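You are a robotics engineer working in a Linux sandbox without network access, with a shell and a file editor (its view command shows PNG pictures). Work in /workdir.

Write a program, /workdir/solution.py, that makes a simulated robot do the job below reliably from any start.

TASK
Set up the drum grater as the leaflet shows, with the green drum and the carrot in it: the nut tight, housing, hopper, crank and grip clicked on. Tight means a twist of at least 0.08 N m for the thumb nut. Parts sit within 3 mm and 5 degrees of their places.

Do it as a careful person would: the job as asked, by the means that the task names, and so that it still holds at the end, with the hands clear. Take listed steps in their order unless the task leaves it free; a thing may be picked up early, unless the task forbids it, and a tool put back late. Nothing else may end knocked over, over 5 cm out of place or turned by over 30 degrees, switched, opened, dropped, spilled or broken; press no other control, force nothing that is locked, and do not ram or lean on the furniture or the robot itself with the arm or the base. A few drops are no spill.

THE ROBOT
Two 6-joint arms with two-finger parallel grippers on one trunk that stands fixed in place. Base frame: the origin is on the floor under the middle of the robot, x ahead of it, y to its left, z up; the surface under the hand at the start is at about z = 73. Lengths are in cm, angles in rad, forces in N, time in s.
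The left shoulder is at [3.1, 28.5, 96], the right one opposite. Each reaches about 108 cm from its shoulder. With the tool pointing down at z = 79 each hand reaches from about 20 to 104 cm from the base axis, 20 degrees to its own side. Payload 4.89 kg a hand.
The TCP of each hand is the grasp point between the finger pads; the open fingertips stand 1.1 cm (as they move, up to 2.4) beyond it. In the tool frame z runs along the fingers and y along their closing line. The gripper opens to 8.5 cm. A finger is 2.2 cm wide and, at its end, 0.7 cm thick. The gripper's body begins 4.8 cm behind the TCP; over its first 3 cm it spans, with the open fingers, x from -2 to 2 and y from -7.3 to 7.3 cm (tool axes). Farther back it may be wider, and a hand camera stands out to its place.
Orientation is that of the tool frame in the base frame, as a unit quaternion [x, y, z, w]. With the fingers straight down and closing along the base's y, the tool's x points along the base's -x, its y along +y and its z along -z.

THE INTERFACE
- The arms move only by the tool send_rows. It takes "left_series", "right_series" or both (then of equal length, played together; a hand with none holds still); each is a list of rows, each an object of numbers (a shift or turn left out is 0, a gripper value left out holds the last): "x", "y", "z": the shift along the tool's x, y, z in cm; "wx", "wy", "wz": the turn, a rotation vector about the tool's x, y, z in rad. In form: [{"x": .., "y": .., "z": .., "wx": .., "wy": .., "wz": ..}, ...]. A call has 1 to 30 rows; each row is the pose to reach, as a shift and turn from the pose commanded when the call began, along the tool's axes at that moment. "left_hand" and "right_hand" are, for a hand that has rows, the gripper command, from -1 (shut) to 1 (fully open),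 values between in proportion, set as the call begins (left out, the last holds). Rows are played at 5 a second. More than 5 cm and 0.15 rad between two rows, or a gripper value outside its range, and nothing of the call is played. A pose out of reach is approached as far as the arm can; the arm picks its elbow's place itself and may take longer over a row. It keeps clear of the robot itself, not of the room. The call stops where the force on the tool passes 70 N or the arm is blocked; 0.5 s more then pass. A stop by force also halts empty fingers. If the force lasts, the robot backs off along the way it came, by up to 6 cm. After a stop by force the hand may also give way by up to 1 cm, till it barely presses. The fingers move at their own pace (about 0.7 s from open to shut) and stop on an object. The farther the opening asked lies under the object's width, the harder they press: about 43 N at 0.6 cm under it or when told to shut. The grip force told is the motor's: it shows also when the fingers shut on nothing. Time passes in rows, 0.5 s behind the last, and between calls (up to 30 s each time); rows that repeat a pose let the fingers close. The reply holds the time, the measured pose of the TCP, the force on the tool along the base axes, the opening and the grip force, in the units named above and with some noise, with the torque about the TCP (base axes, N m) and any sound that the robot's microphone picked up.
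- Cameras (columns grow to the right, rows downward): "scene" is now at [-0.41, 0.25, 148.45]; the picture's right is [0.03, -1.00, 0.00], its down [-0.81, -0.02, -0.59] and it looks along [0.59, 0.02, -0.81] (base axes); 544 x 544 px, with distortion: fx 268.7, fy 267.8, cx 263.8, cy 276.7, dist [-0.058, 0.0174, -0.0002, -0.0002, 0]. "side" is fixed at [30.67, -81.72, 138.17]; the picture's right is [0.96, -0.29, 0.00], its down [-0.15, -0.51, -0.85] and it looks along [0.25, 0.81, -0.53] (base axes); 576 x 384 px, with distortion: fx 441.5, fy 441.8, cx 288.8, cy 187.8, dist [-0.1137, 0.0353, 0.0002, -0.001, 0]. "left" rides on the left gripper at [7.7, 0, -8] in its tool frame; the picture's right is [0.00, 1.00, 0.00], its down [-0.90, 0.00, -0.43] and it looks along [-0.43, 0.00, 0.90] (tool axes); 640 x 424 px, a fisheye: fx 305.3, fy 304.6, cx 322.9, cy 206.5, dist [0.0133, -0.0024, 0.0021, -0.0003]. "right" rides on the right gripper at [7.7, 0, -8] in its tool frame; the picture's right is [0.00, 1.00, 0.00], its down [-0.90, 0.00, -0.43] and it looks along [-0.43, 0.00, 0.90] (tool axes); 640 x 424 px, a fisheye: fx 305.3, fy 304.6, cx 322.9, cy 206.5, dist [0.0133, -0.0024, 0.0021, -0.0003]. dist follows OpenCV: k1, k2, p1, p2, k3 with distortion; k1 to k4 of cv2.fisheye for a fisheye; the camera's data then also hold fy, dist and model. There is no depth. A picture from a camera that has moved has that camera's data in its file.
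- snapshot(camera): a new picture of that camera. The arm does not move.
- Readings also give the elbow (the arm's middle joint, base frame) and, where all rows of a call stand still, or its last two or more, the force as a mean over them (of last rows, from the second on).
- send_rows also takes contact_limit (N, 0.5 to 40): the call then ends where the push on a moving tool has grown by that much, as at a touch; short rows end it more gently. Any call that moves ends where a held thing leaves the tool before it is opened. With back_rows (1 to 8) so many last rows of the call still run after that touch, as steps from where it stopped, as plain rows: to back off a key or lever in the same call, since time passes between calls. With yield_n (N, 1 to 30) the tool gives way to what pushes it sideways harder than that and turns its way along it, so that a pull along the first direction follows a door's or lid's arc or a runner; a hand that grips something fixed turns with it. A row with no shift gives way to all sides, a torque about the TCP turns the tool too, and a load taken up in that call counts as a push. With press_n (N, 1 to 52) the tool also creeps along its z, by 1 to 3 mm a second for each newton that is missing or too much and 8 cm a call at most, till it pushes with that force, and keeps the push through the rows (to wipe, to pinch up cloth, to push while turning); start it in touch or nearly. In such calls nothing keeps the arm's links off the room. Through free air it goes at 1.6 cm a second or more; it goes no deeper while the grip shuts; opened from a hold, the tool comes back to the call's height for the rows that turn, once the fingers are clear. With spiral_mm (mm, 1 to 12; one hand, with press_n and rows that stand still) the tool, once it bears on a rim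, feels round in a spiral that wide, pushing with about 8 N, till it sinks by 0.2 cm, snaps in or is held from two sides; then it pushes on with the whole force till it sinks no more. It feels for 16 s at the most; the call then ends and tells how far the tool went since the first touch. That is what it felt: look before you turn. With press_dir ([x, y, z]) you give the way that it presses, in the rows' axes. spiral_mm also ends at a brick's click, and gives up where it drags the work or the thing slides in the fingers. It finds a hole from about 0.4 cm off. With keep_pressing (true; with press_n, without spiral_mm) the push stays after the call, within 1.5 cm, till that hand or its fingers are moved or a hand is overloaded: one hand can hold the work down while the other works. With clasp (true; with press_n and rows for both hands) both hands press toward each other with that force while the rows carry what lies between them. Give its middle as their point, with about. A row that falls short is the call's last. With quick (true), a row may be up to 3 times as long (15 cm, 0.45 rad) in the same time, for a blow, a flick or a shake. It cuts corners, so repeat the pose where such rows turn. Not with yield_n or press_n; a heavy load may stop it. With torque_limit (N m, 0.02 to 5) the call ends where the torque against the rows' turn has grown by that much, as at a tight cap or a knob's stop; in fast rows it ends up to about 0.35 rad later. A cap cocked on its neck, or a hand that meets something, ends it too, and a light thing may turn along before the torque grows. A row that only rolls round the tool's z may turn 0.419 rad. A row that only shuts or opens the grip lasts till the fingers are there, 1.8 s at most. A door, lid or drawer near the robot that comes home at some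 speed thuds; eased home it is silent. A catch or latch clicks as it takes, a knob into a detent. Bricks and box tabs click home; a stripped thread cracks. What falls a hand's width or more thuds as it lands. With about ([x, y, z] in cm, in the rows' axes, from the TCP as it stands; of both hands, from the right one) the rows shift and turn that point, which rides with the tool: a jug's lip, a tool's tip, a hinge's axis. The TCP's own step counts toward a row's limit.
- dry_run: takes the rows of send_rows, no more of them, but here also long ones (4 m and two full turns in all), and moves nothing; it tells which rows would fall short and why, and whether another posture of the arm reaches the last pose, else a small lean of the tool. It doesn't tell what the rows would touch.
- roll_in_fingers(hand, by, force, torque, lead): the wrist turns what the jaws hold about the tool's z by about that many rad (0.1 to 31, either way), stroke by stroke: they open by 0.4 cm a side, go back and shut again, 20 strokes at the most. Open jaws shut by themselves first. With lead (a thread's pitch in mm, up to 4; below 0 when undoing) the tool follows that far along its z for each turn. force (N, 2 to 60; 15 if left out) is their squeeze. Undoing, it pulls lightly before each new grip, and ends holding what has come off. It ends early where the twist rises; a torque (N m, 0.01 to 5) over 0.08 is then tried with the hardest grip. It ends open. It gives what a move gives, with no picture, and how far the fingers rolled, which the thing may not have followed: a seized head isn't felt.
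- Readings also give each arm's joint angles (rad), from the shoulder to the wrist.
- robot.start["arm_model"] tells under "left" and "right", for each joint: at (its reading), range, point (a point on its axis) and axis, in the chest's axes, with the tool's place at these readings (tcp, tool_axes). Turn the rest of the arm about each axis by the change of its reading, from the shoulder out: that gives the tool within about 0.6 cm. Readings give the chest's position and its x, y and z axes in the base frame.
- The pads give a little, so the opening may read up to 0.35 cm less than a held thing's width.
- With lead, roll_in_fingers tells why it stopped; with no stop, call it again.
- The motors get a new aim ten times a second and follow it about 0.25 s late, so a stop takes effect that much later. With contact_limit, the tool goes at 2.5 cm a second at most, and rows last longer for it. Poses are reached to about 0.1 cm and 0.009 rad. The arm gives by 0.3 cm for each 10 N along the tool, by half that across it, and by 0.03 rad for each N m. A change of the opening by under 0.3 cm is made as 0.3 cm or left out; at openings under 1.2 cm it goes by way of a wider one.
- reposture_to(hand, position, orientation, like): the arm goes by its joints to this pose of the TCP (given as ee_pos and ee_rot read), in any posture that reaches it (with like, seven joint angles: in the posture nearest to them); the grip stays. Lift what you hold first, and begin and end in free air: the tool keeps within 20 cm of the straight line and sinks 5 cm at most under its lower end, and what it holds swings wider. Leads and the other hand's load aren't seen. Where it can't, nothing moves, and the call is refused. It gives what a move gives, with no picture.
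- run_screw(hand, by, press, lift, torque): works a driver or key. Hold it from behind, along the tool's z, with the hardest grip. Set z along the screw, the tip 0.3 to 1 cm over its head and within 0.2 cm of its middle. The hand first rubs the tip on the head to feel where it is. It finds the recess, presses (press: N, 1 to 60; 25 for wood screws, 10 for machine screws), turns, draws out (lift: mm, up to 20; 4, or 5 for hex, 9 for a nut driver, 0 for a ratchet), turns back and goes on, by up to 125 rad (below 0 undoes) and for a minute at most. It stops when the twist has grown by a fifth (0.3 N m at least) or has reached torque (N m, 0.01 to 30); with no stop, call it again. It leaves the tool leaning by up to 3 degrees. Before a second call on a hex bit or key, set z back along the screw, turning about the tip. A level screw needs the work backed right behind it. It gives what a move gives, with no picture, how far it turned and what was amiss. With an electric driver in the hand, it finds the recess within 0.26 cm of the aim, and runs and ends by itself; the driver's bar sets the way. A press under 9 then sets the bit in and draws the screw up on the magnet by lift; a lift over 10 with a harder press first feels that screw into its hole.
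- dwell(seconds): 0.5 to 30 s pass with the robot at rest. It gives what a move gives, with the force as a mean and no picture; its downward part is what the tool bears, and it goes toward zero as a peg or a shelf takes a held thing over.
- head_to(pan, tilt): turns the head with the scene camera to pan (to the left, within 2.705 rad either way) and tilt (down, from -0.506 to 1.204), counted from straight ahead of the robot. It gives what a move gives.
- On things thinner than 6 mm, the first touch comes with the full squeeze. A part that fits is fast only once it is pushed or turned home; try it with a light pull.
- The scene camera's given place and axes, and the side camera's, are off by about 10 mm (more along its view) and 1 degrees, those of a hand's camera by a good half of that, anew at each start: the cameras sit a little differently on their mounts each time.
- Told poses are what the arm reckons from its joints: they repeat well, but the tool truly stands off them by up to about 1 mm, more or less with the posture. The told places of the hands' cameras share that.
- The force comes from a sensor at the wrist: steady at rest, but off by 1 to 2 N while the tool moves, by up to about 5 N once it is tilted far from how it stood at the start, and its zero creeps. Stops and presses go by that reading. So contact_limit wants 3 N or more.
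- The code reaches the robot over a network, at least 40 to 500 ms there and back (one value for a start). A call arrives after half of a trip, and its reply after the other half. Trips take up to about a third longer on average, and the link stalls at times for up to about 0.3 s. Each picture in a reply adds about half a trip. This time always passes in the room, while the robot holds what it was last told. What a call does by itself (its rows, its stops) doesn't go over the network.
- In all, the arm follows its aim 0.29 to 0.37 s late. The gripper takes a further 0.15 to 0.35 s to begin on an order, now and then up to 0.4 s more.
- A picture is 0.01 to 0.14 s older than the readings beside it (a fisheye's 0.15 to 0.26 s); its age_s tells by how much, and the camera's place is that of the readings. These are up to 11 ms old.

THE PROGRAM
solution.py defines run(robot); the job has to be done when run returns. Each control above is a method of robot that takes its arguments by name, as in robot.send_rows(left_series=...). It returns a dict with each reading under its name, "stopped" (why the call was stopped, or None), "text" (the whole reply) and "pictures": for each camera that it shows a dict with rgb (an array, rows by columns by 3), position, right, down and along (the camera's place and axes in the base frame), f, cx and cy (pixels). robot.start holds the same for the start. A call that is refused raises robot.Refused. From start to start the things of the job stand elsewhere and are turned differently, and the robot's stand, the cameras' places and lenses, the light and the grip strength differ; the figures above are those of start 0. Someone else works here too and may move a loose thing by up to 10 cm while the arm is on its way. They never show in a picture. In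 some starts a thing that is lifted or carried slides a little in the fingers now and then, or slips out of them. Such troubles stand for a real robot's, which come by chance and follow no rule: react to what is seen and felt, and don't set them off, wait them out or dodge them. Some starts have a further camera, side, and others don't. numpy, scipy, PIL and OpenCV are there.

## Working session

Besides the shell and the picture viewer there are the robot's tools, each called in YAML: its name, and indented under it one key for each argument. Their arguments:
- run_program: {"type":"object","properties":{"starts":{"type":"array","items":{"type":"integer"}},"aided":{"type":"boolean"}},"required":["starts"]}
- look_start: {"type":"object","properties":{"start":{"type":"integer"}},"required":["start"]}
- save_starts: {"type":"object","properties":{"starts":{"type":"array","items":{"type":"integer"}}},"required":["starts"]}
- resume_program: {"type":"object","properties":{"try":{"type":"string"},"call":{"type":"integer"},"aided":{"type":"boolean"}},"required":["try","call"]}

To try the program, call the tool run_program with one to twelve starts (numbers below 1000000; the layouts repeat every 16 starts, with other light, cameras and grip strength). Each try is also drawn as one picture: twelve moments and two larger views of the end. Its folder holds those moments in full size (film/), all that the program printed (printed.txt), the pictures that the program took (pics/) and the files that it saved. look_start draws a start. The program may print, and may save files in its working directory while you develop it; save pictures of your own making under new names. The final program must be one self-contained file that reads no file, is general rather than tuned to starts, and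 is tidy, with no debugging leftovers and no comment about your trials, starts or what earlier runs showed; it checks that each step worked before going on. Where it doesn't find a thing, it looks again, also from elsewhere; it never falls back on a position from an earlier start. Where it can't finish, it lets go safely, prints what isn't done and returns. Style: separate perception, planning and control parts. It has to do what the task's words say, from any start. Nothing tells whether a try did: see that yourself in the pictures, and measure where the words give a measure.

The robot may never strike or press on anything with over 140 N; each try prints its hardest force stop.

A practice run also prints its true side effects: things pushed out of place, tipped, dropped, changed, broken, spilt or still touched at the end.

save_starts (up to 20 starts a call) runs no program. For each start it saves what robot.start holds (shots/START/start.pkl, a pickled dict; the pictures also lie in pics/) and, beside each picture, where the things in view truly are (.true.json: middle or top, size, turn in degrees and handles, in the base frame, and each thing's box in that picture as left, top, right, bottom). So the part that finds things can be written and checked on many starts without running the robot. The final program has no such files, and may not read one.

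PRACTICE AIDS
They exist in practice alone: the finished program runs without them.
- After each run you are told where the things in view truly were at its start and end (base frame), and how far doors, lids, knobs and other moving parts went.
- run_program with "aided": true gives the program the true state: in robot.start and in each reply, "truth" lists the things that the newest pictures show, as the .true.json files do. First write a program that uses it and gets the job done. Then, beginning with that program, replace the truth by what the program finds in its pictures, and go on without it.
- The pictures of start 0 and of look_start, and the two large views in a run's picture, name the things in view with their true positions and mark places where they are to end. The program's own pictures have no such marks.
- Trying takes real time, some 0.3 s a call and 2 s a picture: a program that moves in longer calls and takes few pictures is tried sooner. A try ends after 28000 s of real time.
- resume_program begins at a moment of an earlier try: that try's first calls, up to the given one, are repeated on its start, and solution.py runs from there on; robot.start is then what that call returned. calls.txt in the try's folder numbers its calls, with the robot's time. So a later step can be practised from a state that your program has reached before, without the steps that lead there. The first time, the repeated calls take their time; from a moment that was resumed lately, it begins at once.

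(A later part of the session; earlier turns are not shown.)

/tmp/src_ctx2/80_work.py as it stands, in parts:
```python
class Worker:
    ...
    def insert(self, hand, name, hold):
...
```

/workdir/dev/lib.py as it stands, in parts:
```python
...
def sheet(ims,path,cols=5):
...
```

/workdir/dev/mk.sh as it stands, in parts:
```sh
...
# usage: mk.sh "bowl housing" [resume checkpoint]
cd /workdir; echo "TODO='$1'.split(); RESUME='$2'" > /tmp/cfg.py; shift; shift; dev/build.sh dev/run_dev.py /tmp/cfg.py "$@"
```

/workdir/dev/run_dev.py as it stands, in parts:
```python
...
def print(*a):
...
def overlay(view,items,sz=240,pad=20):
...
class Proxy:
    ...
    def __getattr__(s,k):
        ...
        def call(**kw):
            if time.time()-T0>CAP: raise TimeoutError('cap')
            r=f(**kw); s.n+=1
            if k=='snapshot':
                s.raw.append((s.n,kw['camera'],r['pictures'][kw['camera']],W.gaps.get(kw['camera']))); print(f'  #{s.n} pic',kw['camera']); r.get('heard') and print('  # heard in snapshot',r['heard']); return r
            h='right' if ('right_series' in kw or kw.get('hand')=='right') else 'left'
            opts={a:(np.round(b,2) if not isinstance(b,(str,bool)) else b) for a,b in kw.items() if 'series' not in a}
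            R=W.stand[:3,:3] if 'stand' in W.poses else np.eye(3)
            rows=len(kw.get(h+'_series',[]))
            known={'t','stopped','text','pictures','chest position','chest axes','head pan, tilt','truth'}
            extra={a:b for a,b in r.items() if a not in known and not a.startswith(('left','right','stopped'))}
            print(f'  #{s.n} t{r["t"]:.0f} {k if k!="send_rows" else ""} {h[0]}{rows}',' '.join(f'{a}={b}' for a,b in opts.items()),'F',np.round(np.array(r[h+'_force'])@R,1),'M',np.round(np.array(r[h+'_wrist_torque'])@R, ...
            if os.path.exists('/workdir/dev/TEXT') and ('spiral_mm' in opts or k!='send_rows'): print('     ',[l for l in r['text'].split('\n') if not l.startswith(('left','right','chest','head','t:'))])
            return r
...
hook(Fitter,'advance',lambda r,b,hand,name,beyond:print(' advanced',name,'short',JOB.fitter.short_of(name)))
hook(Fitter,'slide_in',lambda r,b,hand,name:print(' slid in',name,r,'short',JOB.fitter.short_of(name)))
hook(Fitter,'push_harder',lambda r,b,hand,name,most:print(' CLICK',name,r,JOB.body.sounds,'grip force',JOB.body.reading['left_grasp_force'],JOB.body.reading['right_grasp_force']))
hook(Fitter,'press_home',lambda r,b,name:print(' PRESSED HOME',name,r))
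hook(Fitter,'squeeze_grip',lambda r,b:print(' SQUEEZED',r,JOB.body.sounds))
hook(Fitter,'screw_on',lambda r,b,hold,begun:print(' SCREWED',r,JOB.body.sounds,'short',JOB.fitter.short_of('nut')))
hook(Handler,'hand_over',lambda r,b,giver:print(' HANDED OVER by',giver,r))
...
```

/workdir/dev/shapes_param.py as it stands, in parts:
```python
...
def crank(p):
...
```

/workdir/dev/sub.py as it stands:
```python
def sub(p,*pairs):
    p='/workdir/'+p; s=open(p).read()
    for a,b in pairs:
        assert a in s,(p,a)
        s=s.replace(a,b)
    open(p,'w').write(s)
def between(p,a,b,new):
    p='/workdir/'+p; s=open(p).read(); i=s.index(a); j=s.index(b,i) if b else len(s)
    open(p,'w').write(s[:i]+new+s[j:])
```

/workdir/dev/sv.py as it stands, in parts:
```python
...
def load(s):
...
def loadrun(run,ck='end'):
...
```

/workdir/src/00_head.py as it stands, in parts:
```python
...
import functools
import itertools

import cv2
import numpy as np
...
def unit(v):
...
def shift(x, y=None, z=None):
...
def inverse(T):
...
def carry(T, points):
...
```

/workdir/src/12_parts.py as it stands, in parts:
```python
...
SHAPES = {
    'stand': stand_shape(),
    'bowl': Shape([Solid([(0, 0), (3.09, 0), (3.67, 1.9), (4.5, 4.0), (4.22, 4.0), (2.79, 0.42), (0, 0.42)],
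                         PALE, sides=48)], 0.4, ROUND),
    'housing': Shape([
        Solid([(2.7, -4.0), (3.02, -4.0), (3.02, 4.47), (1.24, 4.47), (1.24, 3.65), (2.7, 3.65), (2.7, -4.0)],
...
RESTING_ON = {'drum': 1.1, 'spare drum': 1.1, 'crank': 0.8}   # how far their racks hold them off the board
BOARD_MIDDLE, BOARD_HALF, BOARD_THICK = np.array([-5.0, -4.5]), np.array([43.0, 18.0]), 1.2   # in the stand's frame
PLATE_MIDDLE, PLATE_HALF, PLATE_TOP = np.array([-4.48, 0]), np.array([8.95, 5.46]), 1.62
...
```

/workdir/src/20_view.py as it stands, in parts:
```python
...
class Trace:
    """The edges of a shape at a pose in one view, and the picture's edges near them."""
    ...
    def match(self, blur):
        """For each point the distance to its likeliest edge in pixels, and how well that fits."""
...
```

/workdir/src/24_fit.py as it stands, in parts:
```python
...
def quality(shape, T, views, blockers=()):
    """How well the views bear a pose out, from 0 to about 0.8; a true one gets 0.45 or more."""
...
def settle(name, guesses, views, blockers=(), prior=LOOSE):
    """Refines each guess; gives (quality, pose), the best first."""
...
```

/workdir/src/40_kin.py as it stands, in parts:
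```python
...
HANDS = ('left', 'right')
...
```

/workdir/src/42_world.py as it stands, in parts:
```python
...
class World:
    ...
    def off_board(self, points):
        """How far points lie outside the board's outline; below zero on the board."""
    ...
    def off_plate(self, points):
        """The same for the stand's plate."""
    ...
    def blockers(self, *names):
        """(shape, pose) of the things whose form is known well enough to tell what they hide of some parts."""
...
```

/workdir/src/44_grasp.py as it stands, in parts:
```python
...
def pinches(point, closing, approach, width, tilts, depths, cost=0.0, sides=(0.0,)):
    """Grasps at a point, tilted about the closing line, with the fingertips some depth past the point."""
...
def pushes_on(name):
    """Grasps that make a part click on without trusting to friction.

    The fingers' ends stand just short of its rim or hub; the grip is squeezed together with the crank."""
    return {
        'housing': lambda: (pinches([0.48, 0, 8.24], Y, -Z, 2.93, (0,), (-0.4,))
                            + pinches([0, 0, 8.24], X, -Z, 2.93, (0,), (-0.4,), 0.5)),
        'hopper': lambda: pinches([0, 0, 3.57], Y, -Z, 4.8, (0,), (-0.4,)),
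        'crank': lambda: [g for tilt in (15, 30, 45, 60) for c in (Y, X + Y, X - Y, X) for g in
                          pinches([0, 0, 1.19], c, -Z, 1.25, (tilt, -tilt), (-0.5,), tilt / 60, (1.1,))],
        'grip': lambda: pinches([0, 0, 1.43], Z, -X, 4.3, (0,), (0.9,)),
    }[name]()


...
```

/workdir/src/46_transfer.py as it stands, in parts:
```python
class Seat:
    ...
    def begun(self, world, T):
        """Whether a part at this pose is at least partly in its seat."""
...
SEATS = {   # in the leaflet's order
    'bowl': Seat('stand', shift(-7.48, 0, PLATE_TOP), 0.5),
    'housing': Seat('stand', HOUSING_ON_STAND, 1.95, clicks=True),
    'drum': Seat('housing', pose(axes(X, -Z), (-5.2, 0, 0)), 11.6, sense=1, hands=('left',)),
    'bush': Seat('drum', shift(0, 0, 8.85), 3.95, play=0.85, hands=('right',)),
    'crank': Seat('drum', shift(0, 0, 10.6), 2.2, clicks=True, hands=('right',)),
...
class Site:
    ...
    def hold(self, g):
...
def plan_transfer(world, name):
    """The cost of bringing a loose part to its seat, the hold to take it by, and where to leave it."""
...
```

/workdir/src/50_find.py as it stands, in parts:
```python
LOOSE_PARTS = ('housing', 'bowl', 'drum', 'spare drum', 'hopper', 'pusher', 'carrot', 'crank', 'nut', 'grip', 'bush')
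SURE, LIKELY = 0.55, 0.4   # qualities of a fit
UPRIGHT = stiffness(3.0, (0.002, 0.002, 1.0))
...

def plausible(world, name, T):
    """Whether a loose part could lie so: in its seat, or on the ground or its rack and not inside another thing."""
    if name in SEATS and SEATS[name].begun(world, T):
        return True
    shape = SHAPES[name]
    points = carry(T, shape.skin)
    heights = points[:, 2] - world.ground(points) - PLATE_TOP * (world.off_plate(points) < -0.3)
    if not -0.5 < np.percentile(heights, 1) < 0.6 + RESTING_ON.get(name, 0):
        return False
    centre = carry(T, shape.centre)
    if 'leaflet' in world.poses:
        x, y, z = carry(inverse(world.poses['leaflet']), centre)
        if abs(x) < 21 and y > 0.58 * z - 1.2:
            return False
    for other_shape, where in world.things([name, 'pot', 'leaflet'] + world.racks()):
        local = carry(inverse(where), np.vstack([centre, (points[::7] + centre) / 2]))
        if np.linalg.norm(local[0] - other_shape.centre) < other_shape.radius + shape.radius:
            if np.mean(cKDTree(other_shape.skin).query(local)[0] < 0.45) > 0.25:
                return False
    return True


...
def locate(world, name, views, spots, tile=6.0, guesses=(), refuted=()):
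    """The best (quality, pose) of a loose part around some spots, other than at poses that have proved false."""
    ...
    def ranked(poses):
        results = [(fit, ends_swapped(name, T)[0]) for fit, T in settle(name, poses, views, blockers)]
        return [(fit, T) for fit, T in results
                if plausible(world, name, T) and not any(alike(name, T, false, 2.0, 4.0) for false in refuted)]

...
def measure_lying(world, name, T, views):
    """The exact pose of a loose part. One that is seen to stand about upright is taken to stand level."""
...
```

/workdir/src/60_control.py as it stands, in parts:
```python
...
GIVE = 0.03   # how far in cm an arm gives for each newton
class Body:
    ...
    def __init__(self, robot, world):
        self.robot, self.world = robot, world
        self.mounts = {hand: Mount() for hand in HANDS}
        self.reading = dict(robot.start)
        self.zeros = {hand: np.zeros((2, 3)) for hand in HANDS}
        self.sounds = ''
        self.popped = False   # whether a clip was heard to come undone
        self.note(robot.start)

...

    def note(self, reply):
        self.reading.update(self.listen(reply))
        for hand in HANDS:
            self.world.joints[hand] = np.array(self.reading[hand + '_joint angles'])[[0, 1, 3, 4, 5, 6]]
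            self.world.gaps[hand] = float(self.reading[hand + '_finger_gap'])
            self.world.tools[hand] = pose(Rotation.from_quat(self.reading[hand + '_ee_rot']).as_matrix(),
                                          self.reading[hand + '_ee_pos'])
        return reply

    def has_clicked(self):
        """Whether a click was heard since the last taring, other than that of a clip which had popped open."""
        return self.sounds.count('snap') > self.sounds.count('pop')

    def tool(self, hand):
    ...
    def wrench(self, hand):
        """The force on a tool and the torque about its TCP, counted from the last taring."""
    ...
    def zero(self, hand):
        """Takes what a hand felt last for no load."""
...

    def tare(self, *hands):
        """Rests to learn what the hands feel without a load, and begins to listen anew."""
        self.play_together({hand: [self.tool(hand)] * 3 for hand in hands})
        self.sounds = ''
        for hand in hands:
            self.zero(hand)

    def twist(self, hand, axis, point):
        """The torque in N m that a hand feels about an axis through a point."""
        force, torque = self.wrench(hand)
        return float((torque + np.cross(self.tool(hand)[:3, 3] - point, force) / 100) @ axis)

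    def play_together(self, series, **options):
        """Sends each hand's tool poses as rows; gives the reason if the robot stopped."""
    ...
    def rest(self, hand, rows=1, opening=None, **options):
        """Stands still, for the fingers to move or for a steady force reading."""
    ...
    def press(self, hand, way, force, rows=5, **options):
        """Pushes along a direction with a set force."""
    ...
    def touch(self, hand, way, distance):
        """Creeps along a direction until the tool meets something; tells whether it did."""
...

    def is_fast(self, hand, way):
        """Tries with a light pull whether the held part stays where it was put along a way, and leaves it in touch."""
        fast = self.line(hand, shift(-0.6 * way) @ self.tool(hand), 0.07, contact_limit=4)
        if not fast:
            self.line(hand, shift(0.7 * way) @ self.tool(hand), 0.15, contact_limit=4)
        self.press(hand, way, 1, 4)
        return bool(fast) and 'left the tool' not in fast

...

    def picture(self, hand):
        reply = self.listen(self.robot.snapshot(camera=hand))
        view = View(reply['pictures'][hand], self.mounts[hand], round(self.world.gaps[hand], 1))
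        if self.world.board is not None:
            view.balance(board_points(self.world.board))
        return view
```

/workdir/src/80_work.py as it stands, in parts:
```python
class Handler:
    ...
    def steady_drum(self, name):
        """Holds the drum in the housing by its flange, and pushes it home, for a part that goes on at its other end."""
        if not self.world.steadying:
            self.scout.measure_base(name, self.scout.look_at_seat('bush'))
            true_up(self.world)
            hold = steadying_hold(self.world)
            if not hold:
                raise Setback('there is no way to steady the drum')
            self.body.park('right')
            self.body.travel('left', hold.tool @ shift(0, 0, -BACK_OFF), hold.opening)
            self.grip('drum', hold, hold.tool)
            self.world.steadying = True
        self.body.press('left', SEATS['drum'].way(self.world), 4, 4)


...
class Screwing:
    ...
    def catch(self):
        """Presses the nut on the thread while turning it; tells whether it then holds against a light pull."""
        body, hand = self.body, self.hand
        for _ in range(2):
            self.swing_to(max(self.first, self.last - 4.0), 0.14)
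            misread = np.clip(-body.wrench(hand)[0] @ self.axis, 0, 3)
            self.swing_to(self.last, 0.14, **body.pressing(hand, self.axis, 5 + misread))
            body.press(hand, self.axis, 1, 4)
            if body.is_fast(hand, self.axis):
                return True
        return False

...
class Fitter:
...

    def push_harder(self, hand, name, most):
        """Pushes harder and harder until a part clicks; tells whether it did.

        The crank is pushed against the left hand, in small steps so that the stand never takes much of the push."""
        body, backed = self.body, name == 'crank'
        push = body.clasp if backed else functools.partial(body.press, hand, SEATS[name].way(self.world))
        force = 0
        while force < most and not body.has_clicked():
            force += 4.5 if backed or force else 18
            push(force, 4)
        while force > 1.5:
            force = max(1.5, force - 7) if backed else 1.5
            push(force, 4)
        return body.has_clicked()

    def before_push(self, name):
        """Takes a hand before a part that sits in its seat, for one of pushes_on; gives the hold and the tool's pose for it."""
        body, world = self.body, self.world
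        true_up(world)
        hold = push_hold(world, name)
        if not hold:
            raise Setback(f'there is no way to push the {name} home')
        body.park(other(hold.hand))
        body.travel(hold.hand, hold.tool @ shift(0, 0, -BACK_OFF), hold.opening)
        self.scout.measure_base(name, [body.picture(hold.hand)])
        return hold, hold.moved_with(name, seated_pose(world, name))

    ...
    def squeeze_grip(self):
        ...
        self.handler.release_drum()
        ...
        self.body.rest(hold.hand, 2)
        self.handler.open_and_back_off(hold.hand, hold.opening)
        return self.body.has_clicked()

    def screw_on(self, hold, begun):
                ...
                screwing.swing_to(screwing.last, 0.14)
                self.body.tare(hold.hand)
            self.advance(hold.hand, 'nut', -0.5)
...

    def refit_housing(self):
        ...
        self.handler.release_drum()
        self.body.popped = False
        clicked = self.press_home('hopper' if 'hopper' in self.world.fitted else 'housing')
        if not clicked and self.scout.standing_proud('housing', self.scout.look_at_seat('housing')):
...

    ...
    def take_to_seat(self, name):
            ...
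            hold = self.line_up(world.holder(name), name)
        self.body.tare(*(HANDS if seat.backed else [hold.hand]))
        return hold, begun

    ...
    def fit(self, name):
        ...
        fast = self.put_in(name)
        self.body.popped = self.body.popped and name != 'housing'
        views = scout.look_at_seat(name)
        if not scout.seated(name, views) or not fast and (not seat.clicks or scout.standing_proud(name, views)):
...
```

```bash
cd /workdir; export OPENBLAS_NUM_THREADS=1; cat > /tmp/c1.py <<'E'
exec(open('/workdir/dev/sv.py').read())
w,V=loadrun('023_start9','carrot')
T=w.poses['carrot']; print(carry(inverse(w.board),T[:3,3]),T[:3,2])
ims=[]
for grp in ((393,395),(397,399,401),(403,405)):
    vs=[V[n] for n in grp]
    q,P=settle('carrot',[T],vs,w.blockers('carrot'))[0]
    print(grp,q,carry(inverse(w.board),P[:3,3]),P[:3,2],plausible(w,'carrot',P))
    for v in vs:
        tr=Trace(SHAPES['carrot'],P,v,3); print('  ',quality(SHAPES['carrot'],P,[v]),np.average(tr.match(1.0)[1],weights=tr.weights+1e-9),tr.share)
        ims.append(overlay(v,[(SHAPES['carrot'],P)],pad=30))
sheet(ims,'/tmp/c.png',4)
E
python3 /tmp/c1.py; cat src/20_view.py; grep -n "carrot" -A6 src/12_parts.py
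```

```text
[-21.379  15.136  -1.062] [-0.044  0.005  0.999]
(393, 395) 0.6503531905346658 [-21.443  14.977  -1.162] [-0.002 -0.003  1.   ] False
   0.6555747380636465 0.6555747380636465 1.0
   0.645131643005685 0.645131643005685 1.0
(397, 399, 401) 0.7534889248605555 [-21.368  14.974  -1.097] [-0.015 -0.002  1.   ] False
   0.6987009470965015 0.6987009470965015 1.0
   0.7280318190121406 0.7280318190121406 1.0
   0.8337340084730245 0.8337340084730245 1.0
(403, 405) 0.6424378640397753 [-21.449  14.946  -1.111] [ 0.005 -0.006  1.   ] False
   0.6518969924955833 0.6518969924955833 1.0
   0.6329787355839673 0.6329787355839673 1.0


# ---------------------------------------------------------------- perception

MOUNT = pose(axes([-0.4295, 0, 0.9031], Y), [7.695, 0, -7.93])   # a hand's camera in its tool frame


class Mount:
    """Where a camera truly sits, relative to the place that is told for it."""

    def __init__(self):
        self.error = np.eye(4)


class View:
    """One picture, with the geometry of its camera."""

    def __init__(self, picture, mount, gap=None):
        self.rgb = np.asarray(picture['rgb'], np.uint8)
        self.told = pose(axes(picture['along'], np.asarray(picture['right'], float)), picture['position'])
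        self.mount = mount
        self.focal = np.array([picture['f'], picture.get('fy', picture['f'])], float)
        self.middle = np.array([picture['cx'], picture['cy']], float)
        self.dist = np.concatenate([np.ravel(picture.get('dist', [])), np.zeros(5)])
        self.fisheye = picture.get('model') == 'fisheye'
        self.smooth = cv2.GaussianBlur(self.rgb.astype(np.float32), (0, 0), 0.7)
        self.usable = np.zeros(self.rgb.shape[:2], np.uint8)
        self.usable[3:-3, 3:-3] = 1
        self.white = np.ones(3, np.float32) * np.percentile(self.smooth.mean(axis=2), 75)
        self._edge_maps, self._colour_maps = {}, None
        if gap is not None:
            self._mask_gripper(gap)

    def _mask_gripper(self, gap):
        rows, columns = np.indices(self.usable.shape)
        covered = (np.hypot(columns - self.middle[0], rows - self.middle[1]) > 1.06 * self.focal[0]).astype(np.uint8)
        lattice = np.array(list(itertools.product((-1, 0, 1), repeat=3)), float)
        to_camera = inverse(MOUNT @ self.mount.error)
        for T, size in gripper_boxes(gap)[:9]:
            outline = cv2.convexHull(np.round(self.pixels(carry(to_camera @ T, lattice * size))).astype(np.int32))
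            cv2.fillConvexPoly(covered, outline, 1)
        self.usable[cv2.dilate(covered, np.ones((5, 5), np.uint8)) > 0] = 0

    @property
    def camera(self):
        return self.told @ self.mount.error

    @property
    def tool(self):
        return self.told @ inverse(MOUNT)

    def pixels(self, local):
        """Where points given in the camera's frame show; those behind it fall far outside."""
        k = self.dist
        depth = np.maximum(local[..., 2:], 1e-3)
        flat = local[..., :2] / depth
        r2 = np.minimum(np.sum(flat * flat, axis=-1, keepdims=True), 1e6 if self.fisheye else 3.0)
        if self.fisheye:
            r = np.sqrt(r2) + 1e-9
            a = np.arctan(r)
            a2 = a * a
            flat = flat * (a / r * (1 + a2 * (k[0] + a2 * (k[1] + a2 * (k[2] + a2 * k[3])))))
        else:
            flat = flat * (1 + r2 * (k[0] + r2 * (k[1] + r2 * k[4])))
        return flat * self.focal + self.middle

    def project(self, points):
        return self.pixels(carry(inverse(self.camera), points))

    def shows(self, pixels):
        height, width = self.usable.shape
        columns = np.clip(np.round(pixels[..., 0]), 0, width - 1).astype(int)
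        rows = np.clip(np.round(pixels[..., 1]), 0, height - 1).astype(int)
        return self.usable[rows, columns] > 0

    def steps(self, pixels, normals, reach):
        """How strongly the colour changes along each normal, in half-pixel steps."""
        offsets = np.arange(-reach - 0.5, reach + 0.75, 0.5)
        along = normals[:, ::-1] * [1, -1]
        lines = pixels[:, None] + offsets[None, :, None] * normals[:, None]
        profile = 0
        for side in (-1.2, 0, 1.2):
            where = (lines + side * along[:, None]).astype(np.float32)
            profile = profile + cv2.remap(self.smooth, where, None, cv2.INTER_LINEAR, borderMode=cv2.BORDER_REPLICATE)
        return offsets[1:-1], np.linalg.norm(profile[:, 2:] - profile[:, :-2], axis=2) / 3

    def balance(self, points):
        """Takes the colour of the grey board, seen at these points, for white."""
        pixels = self.project(points)
        pixels = np.round(pixels[self.shows(pixels)]).astype(int)
        colours = self.smooth[pixels[:, 1], pixels[:, 0]]
        colours = colours[(np.ptp(colours, axis=1) < 0.35 * colours.max(axis=1)) & (colours.max(axis=1) > 50)]
        if len(colours) >= 12:
            self.white, self._colour_maps = np.median(colours, axis=0), None

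    def colour_maps(self):
        """For each colour of the parts, how well each pixel has it (0 to 1)."""
        if self._colour_maps is None:
            hue, saturation, value = cv2.split(cv2.cvtColor((self.smooth / self.white).astype(np.float32), cv2.COLOR_RGB2HSV))
            hue = (hue + 60) % 360 - 60

            def band(x, *corners):
                return np.interp(x, corners, (0, 1, 1, 0)).astype(np.float32)

            lit = band(value, 0.08, 0.16, 9, 10)
            self._colour_maps = np.stack([
                band(hue, -25, -15, 9, 15) * band(saturation, 0.25, 0.42, 2, 3) * lit,
                band(hue, 75, 95, 165, 185) * band(saturation, 0.15, 0.3, 2, 3) * lit,
                band(hue, 33, 40, 60, 70) * band(saturation, 0.5, 0.65, 2, 3) * lit,
                band(hue, 8, 14, 36, 44) * band(saturation, 0.55, 0.7, 2, 3) * lit,
                band(value, -2, -1, 0.42, 0.62) * band(saturation * value, -2, -1, 0.09, 0.16),
                band(hue, 12, 20, 42, 52) * band(saturation, 0.2, 0.32, 0.7, 0.82) * lit,
                band(saturation, -2, -1, 0.22, 0.34) * band(value, 0.25, 0.42, 9, 10),
                band(hue, 2, 9, 40, 48) * band(saturation, 0.25, 0.38, 2, 3) * lit,
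                np.ones_like(hue)])
        return self._colour_maps

    def edge_maps(self, spread):
        """For eight directions, how clearly an edge of that direction runs within some pixels."""
        if spread not in self._edge_maps:
            image = cv2.GaussianBlur(self.smooth, (0, 0), 0.6)
            gx, gy = (cv2.Sobel(image, cv2.CV_32F, *order, scale=1 / 8) for order in ((1, 0), (0, 1)))
            xx, xy, yy = (cv2.GaussianBlur(np.sum(a * b, axis=2), (0, 0), 0.7) for a, b in ((gx, gx), (gx, gy), (gy, gy)))
            energy = xx + yy
            window = np.ones((2 * spread + 1,) * 2, np.uint8)
            maps = []
            for a in np.arange(8) * np.pi / 8:
                aligned = np.maximum(0, -((xx - yy) * np.cos(2 * a) + 2 * xy * np.sin(2 * a)) / (energy + 1e-6))
                found = cv2.dilate((aligned ** 2 * energy / (energy + 6.0 ** 2) * self.usable).astype(np.float32), window)
                found = cv2.blur(found, (spread | 1,) * 2)
                clutter = cv2.blur(found, (8 * spread + 9,) * 2)
                maps.append(np.where(self.usable > 0, np.clip(found - 0.6 * clutter, 0, 1), 0.2))
            self._edge_maps[spread] = (np.stack(maps) * 255).astype(np.uint8)
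        return self._edge_maps[spread]


class Trace:
    """The edges of a shape at a pose in one view, and the picture's edges near them."""

    def __init__(self, shape, T, view, reach, blockers=()):
        camera = view.camera
        self.index, self.weights = shape.seen_edges(carry(inverse(T), camera[:3, 3]))
        self.points = carry(T, shape.edge_points[self.index])
        keep = view.shows(view.project(self.points))
        for other, where in blockers:
            back = inverse(where)
            keep[keep] = ~other.hides(carry(back, camera[:3, 3]), carry(back, self.points[keep]))
        self.share = self.weights[keep].sum() / max(self.weights.sum(), 1e-9)
        self.index, self.weights, self.points = self.index[keep], self.weights[keep], self.points[keep]
        self.local = carry(inverse(camera), self.points)
        self.pixels = view.pixels(self.local)
        motion = np.stack([view.pixels(self.local + 1e-3 * d) - self.pixels for d in (X, Y, Z)], axis=2) / 1e-3
        ways = shape.edge_ways[self.index] @ (camera[:3, :3].T @ T[:3, :3]).T
        tangents = np.einsum('ijk,ik->ij', motion, ways)
        size = np.linalg.norm(tangents, axis=1) + 1e-9
        self.normals = tangents[:, ::-1] * [1, -1] / size[:, None]
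        self.weights = self.weights * np.minimum(1, size / np.linalg.norm(motion[:, 0], axis=1))
        self.slopes = np.einsum('ij,ijk->ik', self.normals, motion)
        self.gaps = self.strength = np.zeros((len(self.index), 1))
        if len(self.index):
            offsets, steps = view.steps(self.pixels, self.normals, reach)
            before, here, after = steps[:, :-2], steps[:, 1:-1], steps[:, 2:]
            peak = (here >= before) & (here > after)
            self.gaps = offsets[1:-1] + 0.25 * (after - before) / np.maximum(2 * here - before - after, 1e-6) * peak
            self.strength = peak * here ** 2 / (here ** 2 + 8.0 ** 2)

    def match(self, blur):
        """For each point the distance to its likeliest edge in pixels, and how well that fits."""
        fit = self.strength * np.exp(-0.5 * (self.gaps / blur) ** 2)
        best = fit.argmax(axis=1)
        rows = np.arange(len(fit))
        return self.gaps[rows, best], fit[rows, best]
58:    'carrot': Shape([Solid([(0, 0), (1.37, 0), (1.42, 0.28), (1.42, 3.3), (1.37, 3.58), (0, 3.58)],
59-                           [CUT, ORANGE, ORANGE, ORANGE, CUT])], 0.25, ROUND),
60-    'pusher': Shape([
61-        block(1.59, 1.59, 0, 6.1, WOOD),
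62-        Solid([(0, 6.1), (0.8, 6.1), (0.8, 6.4), (1.25, 6.8), (1.31, 7.2), (1.32, 7.7), (1.18, 8.1), (0.76, 8.36),
63-               (0, 8.43)], WOOD, sides=24)], 0.3, 4),
64-    'drum rack': Shape([block(3.0, 0.45, 0, 2.5, WOOD, shift(0, y, 0)) for y in (2.7, 6.8)]),
--
84:    'carrot': [Z, X, -Z],
85-    'pusher': [Z, X],
86-}
87-RESTING_ON = {'drum': 1.1, 'spare drum': 1.1, 'crank': 0.8}   # how far their racks hold them off the board
88-
89-BOARD_MIDDLE, BOARD_HALF, BOARD_THICK = np.array([-5.0, -4.5]), np.array([43.0, 18.0]), 1.2   # in the stand's frame
90-PLATE_MIDDLE, PLATE_HALF, PLATE_TOP = np.array([-4.48, 0]), np.array([8.95, 5.46]), 1.62
```

View /tmp/c.png

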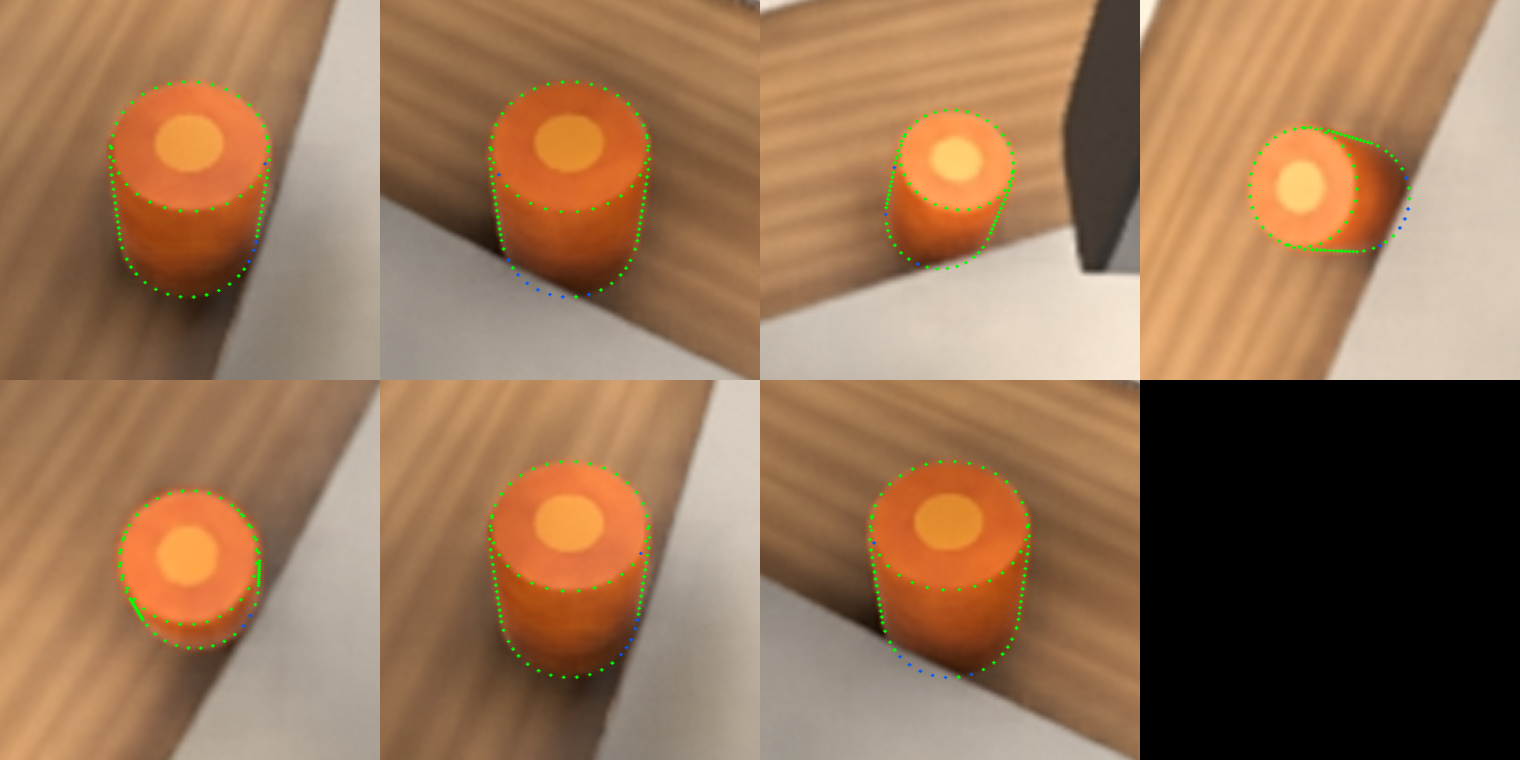

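```bash
cd /workdir; sed -n 1,131p src/12_parts.py
```

```text
RED, GREEN, YELLOW, ORANGE, BLACK, WOOD, PALE, CUT, ANY = range(9)


def block(a, b, bottom, top, colour, at=None):
    return Solid([(0, 0, bottom), (a, b, bottom), (a, b, top), (0, 0, top)], colour, at)


def sleeve(inner, outer, bottom, top, colour, at=None):
    return Solid([(*inner, bottom), (*outer, bottom), (*outer, top), (*inner, top), (*inner, bottom)], colour, at)


def drum_shape(colour):
    return Shape([
        sleeve((2.41,), (2.88,), 0, 1.2, colour),
        Solid([(0, 8.1), (2.5, 8.1), (2.5, 1.2), (2.59, 1.2), (2.59, 8.18), (0, 8.18)], ANY),
        Solid([(0, 8.18), (2.56, 8.18), (2.53, 8.7), (2.38, 8.8), (0.73, 8.8), (0.73, 10.6), (0, 10.6)], colour),
        block(0.5, 0.5, 10.6, 11.66, colour),
        Solid([(0, 11.66), (0.37, 11.66), (0.37, 12.68), (0.25, 12.8), (0, 12.8)], ANY, sides=16)], 0.25, 4)


def stand_shape():
    arc = np.linspace(0, np.pi / 2, 4)
    plate = ([(0, 0, 0.23)] + [(8.48 + 0.47 * np.sin(a), 4.99 + 0.47 * np.sin(a), 0.7 - 0.47 * np.cos(a)) for a in arc]
             + [(8.48 + 0.47 * np.cos(a), 4.99 + 0.47 * np.cos(a), 1.15 + 0.47 * np.sin(a)) for a in arc] + [(0, 0, 1.62)])
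    return Shape([
        Solid(plate, RED, shift(-4.48, 0, 0)),
        sleeve((3.3,), (3.65,), 1.62, 1.95, RED, shift(-7.48, 0, 0)),
        block(1.39, 1.29, 1.62, 6.97, RED),
        Solid([(0, 0, 6.97), (1.2, 0.79, 6.97), (1.2, 0.79, 8.58), (1.02, 0.61, 8.9), (0, 0, 8.9)], ANY)], 0.4)


ROUND = 24   # a turned part looks the same after any turn; this many of them are tried
SHAPES = {
    'stand': stand_shape(),
    'bowl': Shape([Solid([(0, 0), (3.09, 0), (3.67, 1.9), (4.5, 4.0), (4.22, 4.0), (2.79, 0.42), (0, 0.42)],
                         PALE, sides=48)], 0.4, ROUND),
    'housing': Shape([
        Solid([(2.7, -4.0), (3.02, -4.0), (3.02, 4.47), (1.24, 4.47), (1.24, 3.65), (2.7, 3.65), (2.7, -4.0)],
              RED, pose(axes(X, Y))),
        sleeve((1.7, 1.7), (1.98, 1.98), 2.15, 8.24, RED),
        sleeve((1.4, 0.98), (1.83, 1.4), -5.22, -2.7, RED, shift(0.48, 0, 0))], 0.3),
    'drum': drum_shape(GREEN),
    'spare drum': drum_shape(YELLOW),
    'bush': Shape([Solid([(0.79, 0), (1.15, 0), (1.15, 0.82), (1.59, 0.82), (1.59, 1.59), (0.79, 1.59), (0.79, 0)],
                         PALE)], 0.2, ROUND),
    'crank': Shape([
        sleeve((0.55, 0.55), (0.98, 0.98), 0, 1.19, PALE),
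        block(3.1, 0.49, 0, 0.7, PALE, shift(4.08, 0, 0)),
        Solid([(0, 0.7), (0.37, 0.7), (0.37, 2.58), (0.25, 2.78), (0, 2.78)], PALE, shift(6.4, 0, 0), 16)], 0.2),
    'nut': Shape([Solid([(0, 1.2), (0.4, 1.2), (0.4, 0), (1.36, 0), (1.42, 0.22), (1.42, 0.93), (1.3, 1.56),
                         (0, 1.75)], RED)], 0.2, ROUND),
    'grip': Shape([Solid([(0, 2.2), (0.45, 2.2), (0.54, 0), (0.83, 0), (1.03, 0.3), (1.02, 1.8), (1.1, 2.88),
                          (0.69, 3.52), (0, 3.52)], BLACK)], 0.2, ROUND),
    'hopper': Shape([Solid([(2.14, 2.14, 0), (2.34, 2.34, 0), (2.34, 2.34, 1.3), (2.9, 2.9, 3.57), (2.64, 2.64, 3.57),
                            (1.74, 1.74, 1.2), (2.14, 2.14, 1.2), (2.14, 2.14, 0)], PALE)], 0.3, 4),
    'carrot': Shape([Solid([(0, 0), (1.37, 0), (1.42, 0.28), (1.42, 3.3), (1.37, 3.58), (0, 3.58)],
                           [CUT, ORANGE, ORANGE, ORANGE, CUT])], 0.25, ROUND),
    'pusher': Shape([
        block(1.59, 1.59, 0, 6.1, WOOD),
        Solid([(0, 6.1), (0.8, 6.1), (0.8, 6.4), (1.25, 6.8), (1.31, 7.2), (1.32, 7.7), (1.18, 8.1), (0.76, 8.36),
               (0, 8.43)], WOOD, sides=24)], 0.3, 4),
    'drum rack': Shape([block(3.0, 0.45, 0, 2.5, WOOD, shift(0, y, 0)) for y in (2.7, 6.8)]),
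    'crank rack': Shape([block(4.2, 0.4, 0, 0.8, WOOD, shift(3.1, 0, 0))]),
    'pot': Shape([Solid([(0, 0), (12.3, 0), (12.3, 14), (15.6, 14), (15.6, 18), (12.3, 20), (3, 24.5), (0, 24.5)], ANY)], 1.5),
    'leaflet': Shape([block(21, 14.85, -0.1, 0.1, ANY, shift(0, 0, 0.6) @ turn(X * 60 * DEG) @ shift(0, 14.85, 0))], 1.0),
}

HOUSING_ON_STAND = shift(-0.48, 0, 12.2)
SHAPES['stand with housing'] = Shape(SHAPES['stand'].solids + [s.moved(HOUSING_ON_STAND) for s in SHAPES['housing'].solids], 0.35)

# The directions in a part that can point upward while it lies at rest, the usual ones first.
RESTS = {
    'stand': [Z],
    'bowl': [Z, -Z],
    'housing': [unit([0, 1, -0.123]), unit([0, -1, -0.123]), X, -X, Z, -Z],
    'drum': [X, unit([1, 1, 0]), Z], 'spare drum': [X, Z],
    'bush': [Z, -Z, X],
    'crank': [Z, unit([-0.08, 1, 0]), unit([-0.08, -1, 0]), unit([0.27, 0, -1])],
    'nut': [Z, -Z, X],
    'grip': [unit([1, 0, 0.03]), Z, -Z],
    'hopper': [Z, -Z, unit([1, 0, 0.155])],
    'carrot': [Z, X, -Z],
    'pusher': [Z, X],
}
RESTING_ON = {'drum': 1.1, 'spare drum': 1.1, 'crank': 0.8}   # how far their racks hold them off the board

BOARD_MIDDLE, BOARD_HALF, BOARD_THICK = np.array([-5.0, -4.5]), np.array([43.0, 18.0]), 1.2   # in the stand's frame
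PLATE_MIDDLE, PLATE_HALF, PLATE_TOP = np.array([-4.48, 0]), np.array([8.95, 5.46]), 1.62
WIDEST = 8.5


def fingertip(gap):
    """How far the fingertips stand beyond the TCP at this opening."""
    return float(np.sqrt(5.715 ** 2 - (gap / 2 - 0.49) ** 2) - 3.27)


@functools.lru_cache(maxsize=None)
def gripper_boxes(gap):
    """The gripper at an opening, as boxes (pose, half sizes) in the tool frame; the pads come first."""
    half, tip = gap / 2, fingertip(gap)

    def box(x, y, z):
        return shift(np.mean([x, y, z], axis=1)), np.ptp([x, y, z], axis=1) / 2

    def link(width, thick, a, b):
        a, b = np.array([0, *a]), np.array([0, *b])
        return pose(axes(b - a, X), (a + b) / 2), np.array([width, thick, np.linalg.norm(b - a) / 2 + 0.6 * thick])

    knee = (5.4 + 0.31 * half, -5.8 - 0.56 * half)
    finger = [box((-1.1, 1.1), (half, half + 0.75), (tip - 3.8, tip)),
              box((-0.95, 0.95), (half + 0.7, half + 1.35), (tip - 3.8, tip - 0.5)),
              link(1.95, 0.65, (1.27, -7.5), (half + 0.8, tip - 4.3)),
              link(1.4, 0.85, knee, (half + 2.3, tip - 4.5))]
    mirror = turn(Z * np.pi)
    return [b for T, size in finger for b in ((T, size), (mirror @ T, size))] + [
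        box((-1.5, 1.5), (-2.3, 2.3), (-7.5, -4.7)),
        box((-1.9, 1.9), (-7.3, 7.3), (-9.7, -7.2)),
        box((-3.4, 3.4), (-3.4, 3.4), (-14, -9.7)),
        box((-5.7, -3), (-1.7, 1.7), (-11.6, -7.9)),
        box((3.5, 7), (-1, 1), (-12.4, -10)),
        box((6.3, 9.9), (-1.9, 1.9), (-11.4, -8))]


@functools.lru_cache(maxsize=None)
def gripper_shape(gap):
    return Shape([block(a, b, -c, c, ANY, T) for T, (a, b, c) in gripper_boxes(gap)], 3.0)


BOX_CORNERS = np.array(list(itertools.product((-1, 1), repeat=3)), float)
```

```bash
cd /workdir; cat > /tmp/e2.py <<'E'
import sys; sys.path.insert(0,'dev')
import sub as S_
sub=lambda p,a,b:S_.sub(p,(a,b))
between=S_.between
between('src/44_grasp.py','''    The fingers' ends stand just short of its rim''','''        'crank': lambda: [g for tilt''','''    The fingers' ends stand just short of its hub or across two corners of its rim; the grip is squeezed together with the crank."""
    return {
        'housing': lambda: pinches([0, 0, 8.24], X + Y, -Z, 3.3, (0,), (-0.4,)) + pinches([0, 0, 8.24], X - Y, -Z, 3.3, (0,), (-0.4,)),
        'hopper': lambda: pinches([0, 0, 3.57], X + Y, -Z, 5.9, (0,), (-0.4,)),
''')
between('src/50_find.py','def plausible(','''    centre = carry(T, shape.centre)
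    if 'leaflet' in''','''def supported(world, name, points):
    """Whether a part with these points on its skin rests on the table, the board, the stand's plate or its rack."""
    def lowest(margin):
        ground = world.level - BOARD_THICK * (world.off_board(points) > margin) + PLATE_TOP * (world.off_plate(points) < margin)
        return np.percentile(points[:, 2] - ground, 1)

    return lowest(-0.6) > -0.5 and lowest(0.4) < 0.6 + RESTING_ON.get(name, 0)


def plausible(world, name, T, fit):
    """Whether a loose part could lie so: in its seat, or not inside another thing and, unless clearly seen, on the ground."""
    if name in SEATS and SEATS[name].begun(world, T):
        return True
    shape = SHAPES[name]
    points = carry(T, shape.skin)
    if fit < CLEAR and not supported(world, name, points):
        return False
''')
sub('src/50_find.py','SURE, LIKELY = 0.55, 0.4 ','CLEAR, SURE, LIKELY = 0.66, 0.55, 0.4 ')
sub('src/50_find.py','plausible(world, name, T) and','plausible(world, name, T, fit) and')

between('src/60_control.py',"        self.sounds = ''\n        self.popped",'    def note(','''        self.clicked = False   # whether a part was heard to click on since the last taring
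        self.popped = False    # whether the housing's clip was heard to come undone since it was last pressed on
        self.undone = False    # whether it has stayed silent since, so that the next click may be its own
        self.note(robot.start)

    def listen(self, reply):
        for sound in re.findall('pop|snap', str(reply.get('heard'))):
            self.clicked = self.clicked or sound == 'snap' and not self.undone
            self.undone = sound == 'pop'
            self.popped = self.popped or self.undone
        return reply

''')
between('src/60_control.py','    def has_clicked(','    def tool(','')
between('src/60_control.py','    def tare(','    def twist(','''    def tare(self, hand):
        """Rests to learn what a hand feels without a load, and begins to listen anew."""
        self.rest(hand, 3)
        self.zero(hand)
        self.clicked = False

''')
between('src/60_control.py','    def is_fast(','    def picture(','''    def load(self, forces):
        """Shifts the hands by as much as their arms give in coming to push with these forces; gives the least of their pushes."""
        series = {}
        for hand, force in forces.items():
            missing, along = force + self.wrench(hand)[0], self.tool(hand)[:3, 2]
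            step = GIVE / 2 * (missing + along * (missing @ along))
            series[hand] = [shift(share * step) @ self.tool(hand) for share in (0.5, 1, 1, 1)]
        self.play_together(series)
        return min(-self.wrench(hand)[0] @ unit(force) for hand, force in forces.items())

    def clasp(self, way, force):
        """Pushes with the right hand along a way and with the left one against it; gives the lesser push."""
        return self.load({'left': -force * way, 'right': force * way})

    def is_fast(self, hand, way):
        """Tries with a light pull whether the held part stays where it was put along a way, and leaves it in touch."""
        fast = any(self.load({hand: -5 * way}) > 3 for _ in range(4))
        if not fast:
            self.touch(hand, way, 0.8)
        for _ in range(2):
            self.load({hand: 0.5 * way})
        return fast

''')
sub('src/00_head.py','import itertools\n','import itertools\nimport re\n')
sub('src/80_work.py','''            body.press(hand, self.axis, 1, 4)
            if body.is_fast''','''            if body.is_fast''')
between('src/80_work.py','    def push_harder(','    def before_push(','''    def push_harder(self, hand, name, most):
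        """Pushes harder and harder until a part clicks; tells whether it did."""
        body, way = self.body, SEATS[name].way(self.world)
        if name == 'crank':
            return self.clasp_crank(way, most)
        for force in np.arange(18, most + 4, 4.5):
            if not body.clicked:
                body.press(hand, way, force, 4)
        body.press(hand, way, 1.5, 4)
        return body.clicked

    def clasp_crank(self, way, most):
        """Pushes the crank against the left hand, in small steps so that the stand never takes much of the push."""
        body, pushes = self.body, [0.0]
        while not body.clicked and pushes[-1] < most and (len(pushes) < 6 or pushes[-1] > pushes[-4] + 1.5):
            pushes.append(body.clasp(way, max(0, pushes[-1]) + 5))
        push = pushes[-1]
        for _ in range(12):
            if push > 2:
                push = body.clasp(way, max(0.5, push - 7))
        return body.clicked

''')
sub('src/80_work.py','return self.body.has_clicked()','return self.body.clicked')
sub('src/80_work.py','''        self.body.popped = False
        clicked =''','''        self.body.popped = self.body.undone = False
        clicked =''')
sub('src/80_work.py','self.body.tare(*(HANDS if seat.backed else [hold.hand]))','self.body.tare(hold.hand)')
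sub('src/80_work.py','''        self.body.popped = self.body.popped and name != 'housing'
''','''        if name == 'housing':
            self.body.popped = self.body.undone
''')
sub('src/80_work.py',"SEATS['drum'].way(self.world), 4, 4)","SEATS['drum'].way(self.world), 2.5, 3)")
sub('dev/run_dev.py',"JOB.body.sounds,'grip force'","'grip force'")
sub('dev/run_dev.py',"r,JOB.body.sounds,'short'","r,'short'")
sub('dev/run_dev.py',"r,JOB.body.sounds))","r))")
sub('dev/run_dev.py',"if W.steadying and len(opts) else","if W.steadying and (len(opts) or 'left_series' in kw and h=='right') else")
sub('dev/run_dev.py',"if len(opts) and 'stand' in W.poses else ''","if (len(opts) or rows==4) and 'stand' in W.poses else ''")
E
python3 /tmp/e2.py; grep -n "sounds\|has_clicked\|plausible(" -r src dev/*.py; grep -h -o "'heard': '[^}]*" runs/*/log.txt | sort | uniq -c
```

```text
src/50_find.py:24:def plausible(world, name, T, fit):
src/50_find.py:65:                if plausible(world, name, T, fit) and not any(alike(name, T, false, 2.0, 4.0) for false in refuted)]
dev/t6.py:8:    print(q,offset(K,T,SHAPES['crank'].centre),offset(R,T,SHAPES['crank'].centre),plausible(w,'crank',R))
     22 'heard': 'pop'
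      1 'heard': 'pop, snap'
     72 'heard': 'snap'
      1 'heard': 'snap, pop'
      1 'heard': 'snap, snap'
      2 'heard': 'thud'
```

```bash
cd /workdir; export OPENBLAS_NUM_THREADS=1; cat > /tmp/c2.py <<'E'
exec(open('/workdir/dev/sv.py').read())
w,V=loadrun('023_start9','carrot')
T=w.poses['carrot']
for grp in ((393,395),(403,405)):
    vs=[V[n] for n in grp]
    q,P=locate(w,'carrot',vs,[carry(T,SHAPES['carrot'].centre)[:2]],3.0,[T]); print(q,carry(inverse(w.board),P[:3,3]),supported(w,'carrot',carry(P,SHAPES['carrot'].skin)))
w.poses['carrot']=measure_lying(w,'carrot',P,vs)
c,take,leave=plan_transfer(w,'carrot'); print(c,take.hand,take.grasp.tilt,take.opening,leave)
E
python3 /tmp/c2.py; cat dev/t11.py; python3 dev/t11.py 2>&1 | tail -20; cat dev/t5.py
```

```text
0.6503531905346658 [-21.443  14.977  -1.162] True
0.6508922665853437 [-21.445  14.949  -1.113] True
2.3924864249621356 left 15 5.0600000000000005 seat
__name__='x'
exec(open('/workdir/dev/t7.py').read())
for s in map(int,sys.argv[1:]):
  for n,up in (('housing','drum'),('crank','nut'),('grip','hopper'),('hopper','carrot')):
    w=staged(s,up,True); t=time.time()
    h=push_hold(w,n)
    print(s,n,None if h is None else (h.hand,h.opening,carry(inverse(w.stand),h.tool[:3,3]).round(2),(h.tool[:3,2]@w.stand[:3,:3]).round(2),(h.tool[:3,0]@w.stand[:3,:3]).round(2),w.arms[h.hand].solve(h.tool)[0].round(2)),round(time.time()-t,1))
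exec(open('/workdir/dev/sv.py').read())
for s in map(int,sys.argv[1:]):
    w,mounts,views=loadcal(s); tr=truth(s); out=[]; ims=[]
    t=time.time(); q,T=locate_leaflet(w,views); w.poses['leaflet']=T
    out.append(f'leaflet {q:.2f} {time.time()-t:.0f}s {(inverse(w.stand)@T)[:2,3]}')
    for n in LOOSE_PARTS:
        t=time.time(); q,T=locate(w,n,views,work_spots(w,6.0))
        if T is None: out.append(f'{n} NONE'); continue
        w.poses[n]=T; P=carry(T,SHAPES[n].corners); t_=tr.get(NAMES[n])
        e=np.linalg.norm(carry(T,SHAPES[n].centre)-t_['centre']) if t_ else -1
        tilt=angle_between(T[:3,2],Z)/DEG
        out.append(f'{n} {q:.2f} e{e:.1f} t{tilt:.0f}/{t_ and t_["tilt"]} {time.time()-t:.0f}s'+(' <<<<' if e>1 or (t_ and abs(tilt-t_['tilt'])>8 and 'drum' not in n) else ''))
        ims+= [overlay(v,[(SHAPES[n],T)],200) for v in (best_views(views,carry(T,SHAPES[n].centre),2)*2)[:2]]
    sheet(ims[0::2]+ims[1::2],f'pics/inv{s}.png',len(ims)//2)
    pickle.dump(w.poses,open(f'dev/inv{s}.pkl','wb'))
    print(s,' | '.join(out),flush=True)
```

```bash
cd /workdir; export OPENBLAS_NUM_THREADS=1; python3 dev/t11.py 0 5 1 2>&1 | tail -20; sed -e 's/work_spots(w,6.0)/work_spots(w)/' -e '/pickle.dump/d' -e '/sheet(/d' dev/t5.py > /tmp/t5.py; (python3 /tmp/t5.py 0 3 6 11 12 14 > /tmp/a.txt &) ; python3 /tmp/t5.py 1 2 4 5 8 13 15 > /tmp/b.txt; sleep 5; cat /tmp/a.txt /tmp/b.txt | tr '|' '\n' | grep "<<<\|NONE"; wc -l /tmp/a.txt /tmp/b.txt
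```

```text
0 housing ('right', np.float64(3.3), array([-0.48,  0.  , 23.17]), array([ 0., -0., -1.]), array([ 0.71, -0.71, -0.  ]), array([ 0.41,  0.59,  1.24,  1.83,  1.57, -0.38])) 0.0
0 crank ('right', np.float64(1.25), array([ 9.24, -0.21, 11.99]), array([-0.97, -0.18, -0.18]), array([-0.26,  0.68,  0.68]), array([-0.09,  0.78,  1.56,  1.36,  0.34,  1.36])) 0.1
0 grip ('left', np.float64(6.3), array([ 7.1 , -1.12,  6.45]), array([ 0.  ,  0.87, -0.5 ]), array([-0.  ,  0.5 ,  0.87]), array([ 0.72,  1.02,  1.58,  3.52,  2.18, -2.73])) 0.1
0 hopper ('left', np.float64(5.9), array([-0.48,  0.  , 25.1 ]), array([ 0., -0., -1.]), array([-0.71,  0.71,  0.  ]), array([ 0.44,  0.62,  1.14,  1.76,  1.57, -1.91])) 0.0
5 housing ('left', np.float64(3.3), array([-0.48,  0.  , 23.17]), array([-0., -0., -1.]), array([-0.71, -0.71, -0.  ]), array([0.33, 0.78, 0.91, 1.69, 1.57, 0.33])) 0.0
5 crank ('right', np.float64(1.25), array([ 8.97, -0.92, 13.12]), array([-0.71,  0.5 , -0.5 ]), array([-0.71, -0.5 ,  0.5 ]), array([0.05, 1.  , 1.03, 1.83, 0.54, 0.38])) 0.0
5 grip ('right', np.float64(6.3), array([ 7.1 , -1.12,  6.45]), array([ 0.  ,  0.87, -0.5 ]), array([0.  , 0.5 , 0.87]), array([0.18, 1.04, 1.54, 3.53, 1.06, 2.8 ])) 0.1
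5 hopper ('left', np.float64(5.9), array([-0.48,  0.  , 25.1 ]), array([-0., -0., -1.]), array([-0.71, -0.71, -0.  ]), array([0.33, 0.78, 0.87, 1.65, 1.57, 0.33])) 0.0
1 housing ('right', np.float64(3.3), array([-0.48,  0.  , 23.17]), array([-0.,  0., -1.]), array([ 0.71, -0.71,  0.  ]), array([ 0.47,  0.4 ,  1.52,  1.92,  1.57, -0.32])) 0.0
1 crank ('right', np.float64(1.25), array([ 9.24, -0.21, 11.99]), array([-0.97, -0.18, -0.18]), array([-0.26,  0.68,  0.68]), array([-0.11,  0.62,  1.88,  1.49,  0.35,  1.33])) 0.1
1 grip ('right', np.float64(6.3), array([7.1 , 1.12, 6.45]), array([-0.  , -0.87, -0.5 ]), array([ 0.  , -0.5 ,  0.87]), array([0.26, 1.07, 0.9 , 0.93, 1.35, 0.13])) 0.1
1 hopper ('right', np.float64(5.9), array([-0.48,  0.  , 25.1 ]), array([-0.,  0., -1.]), array([ 0.71, -0.71,  0.  ]), array([ 0.47,  0.38,  1.49,  1.88,  1.57, -0.32])) 0.0
   6 /tmp/a.txt
   7 /tmp/b.txt
  13 total
```

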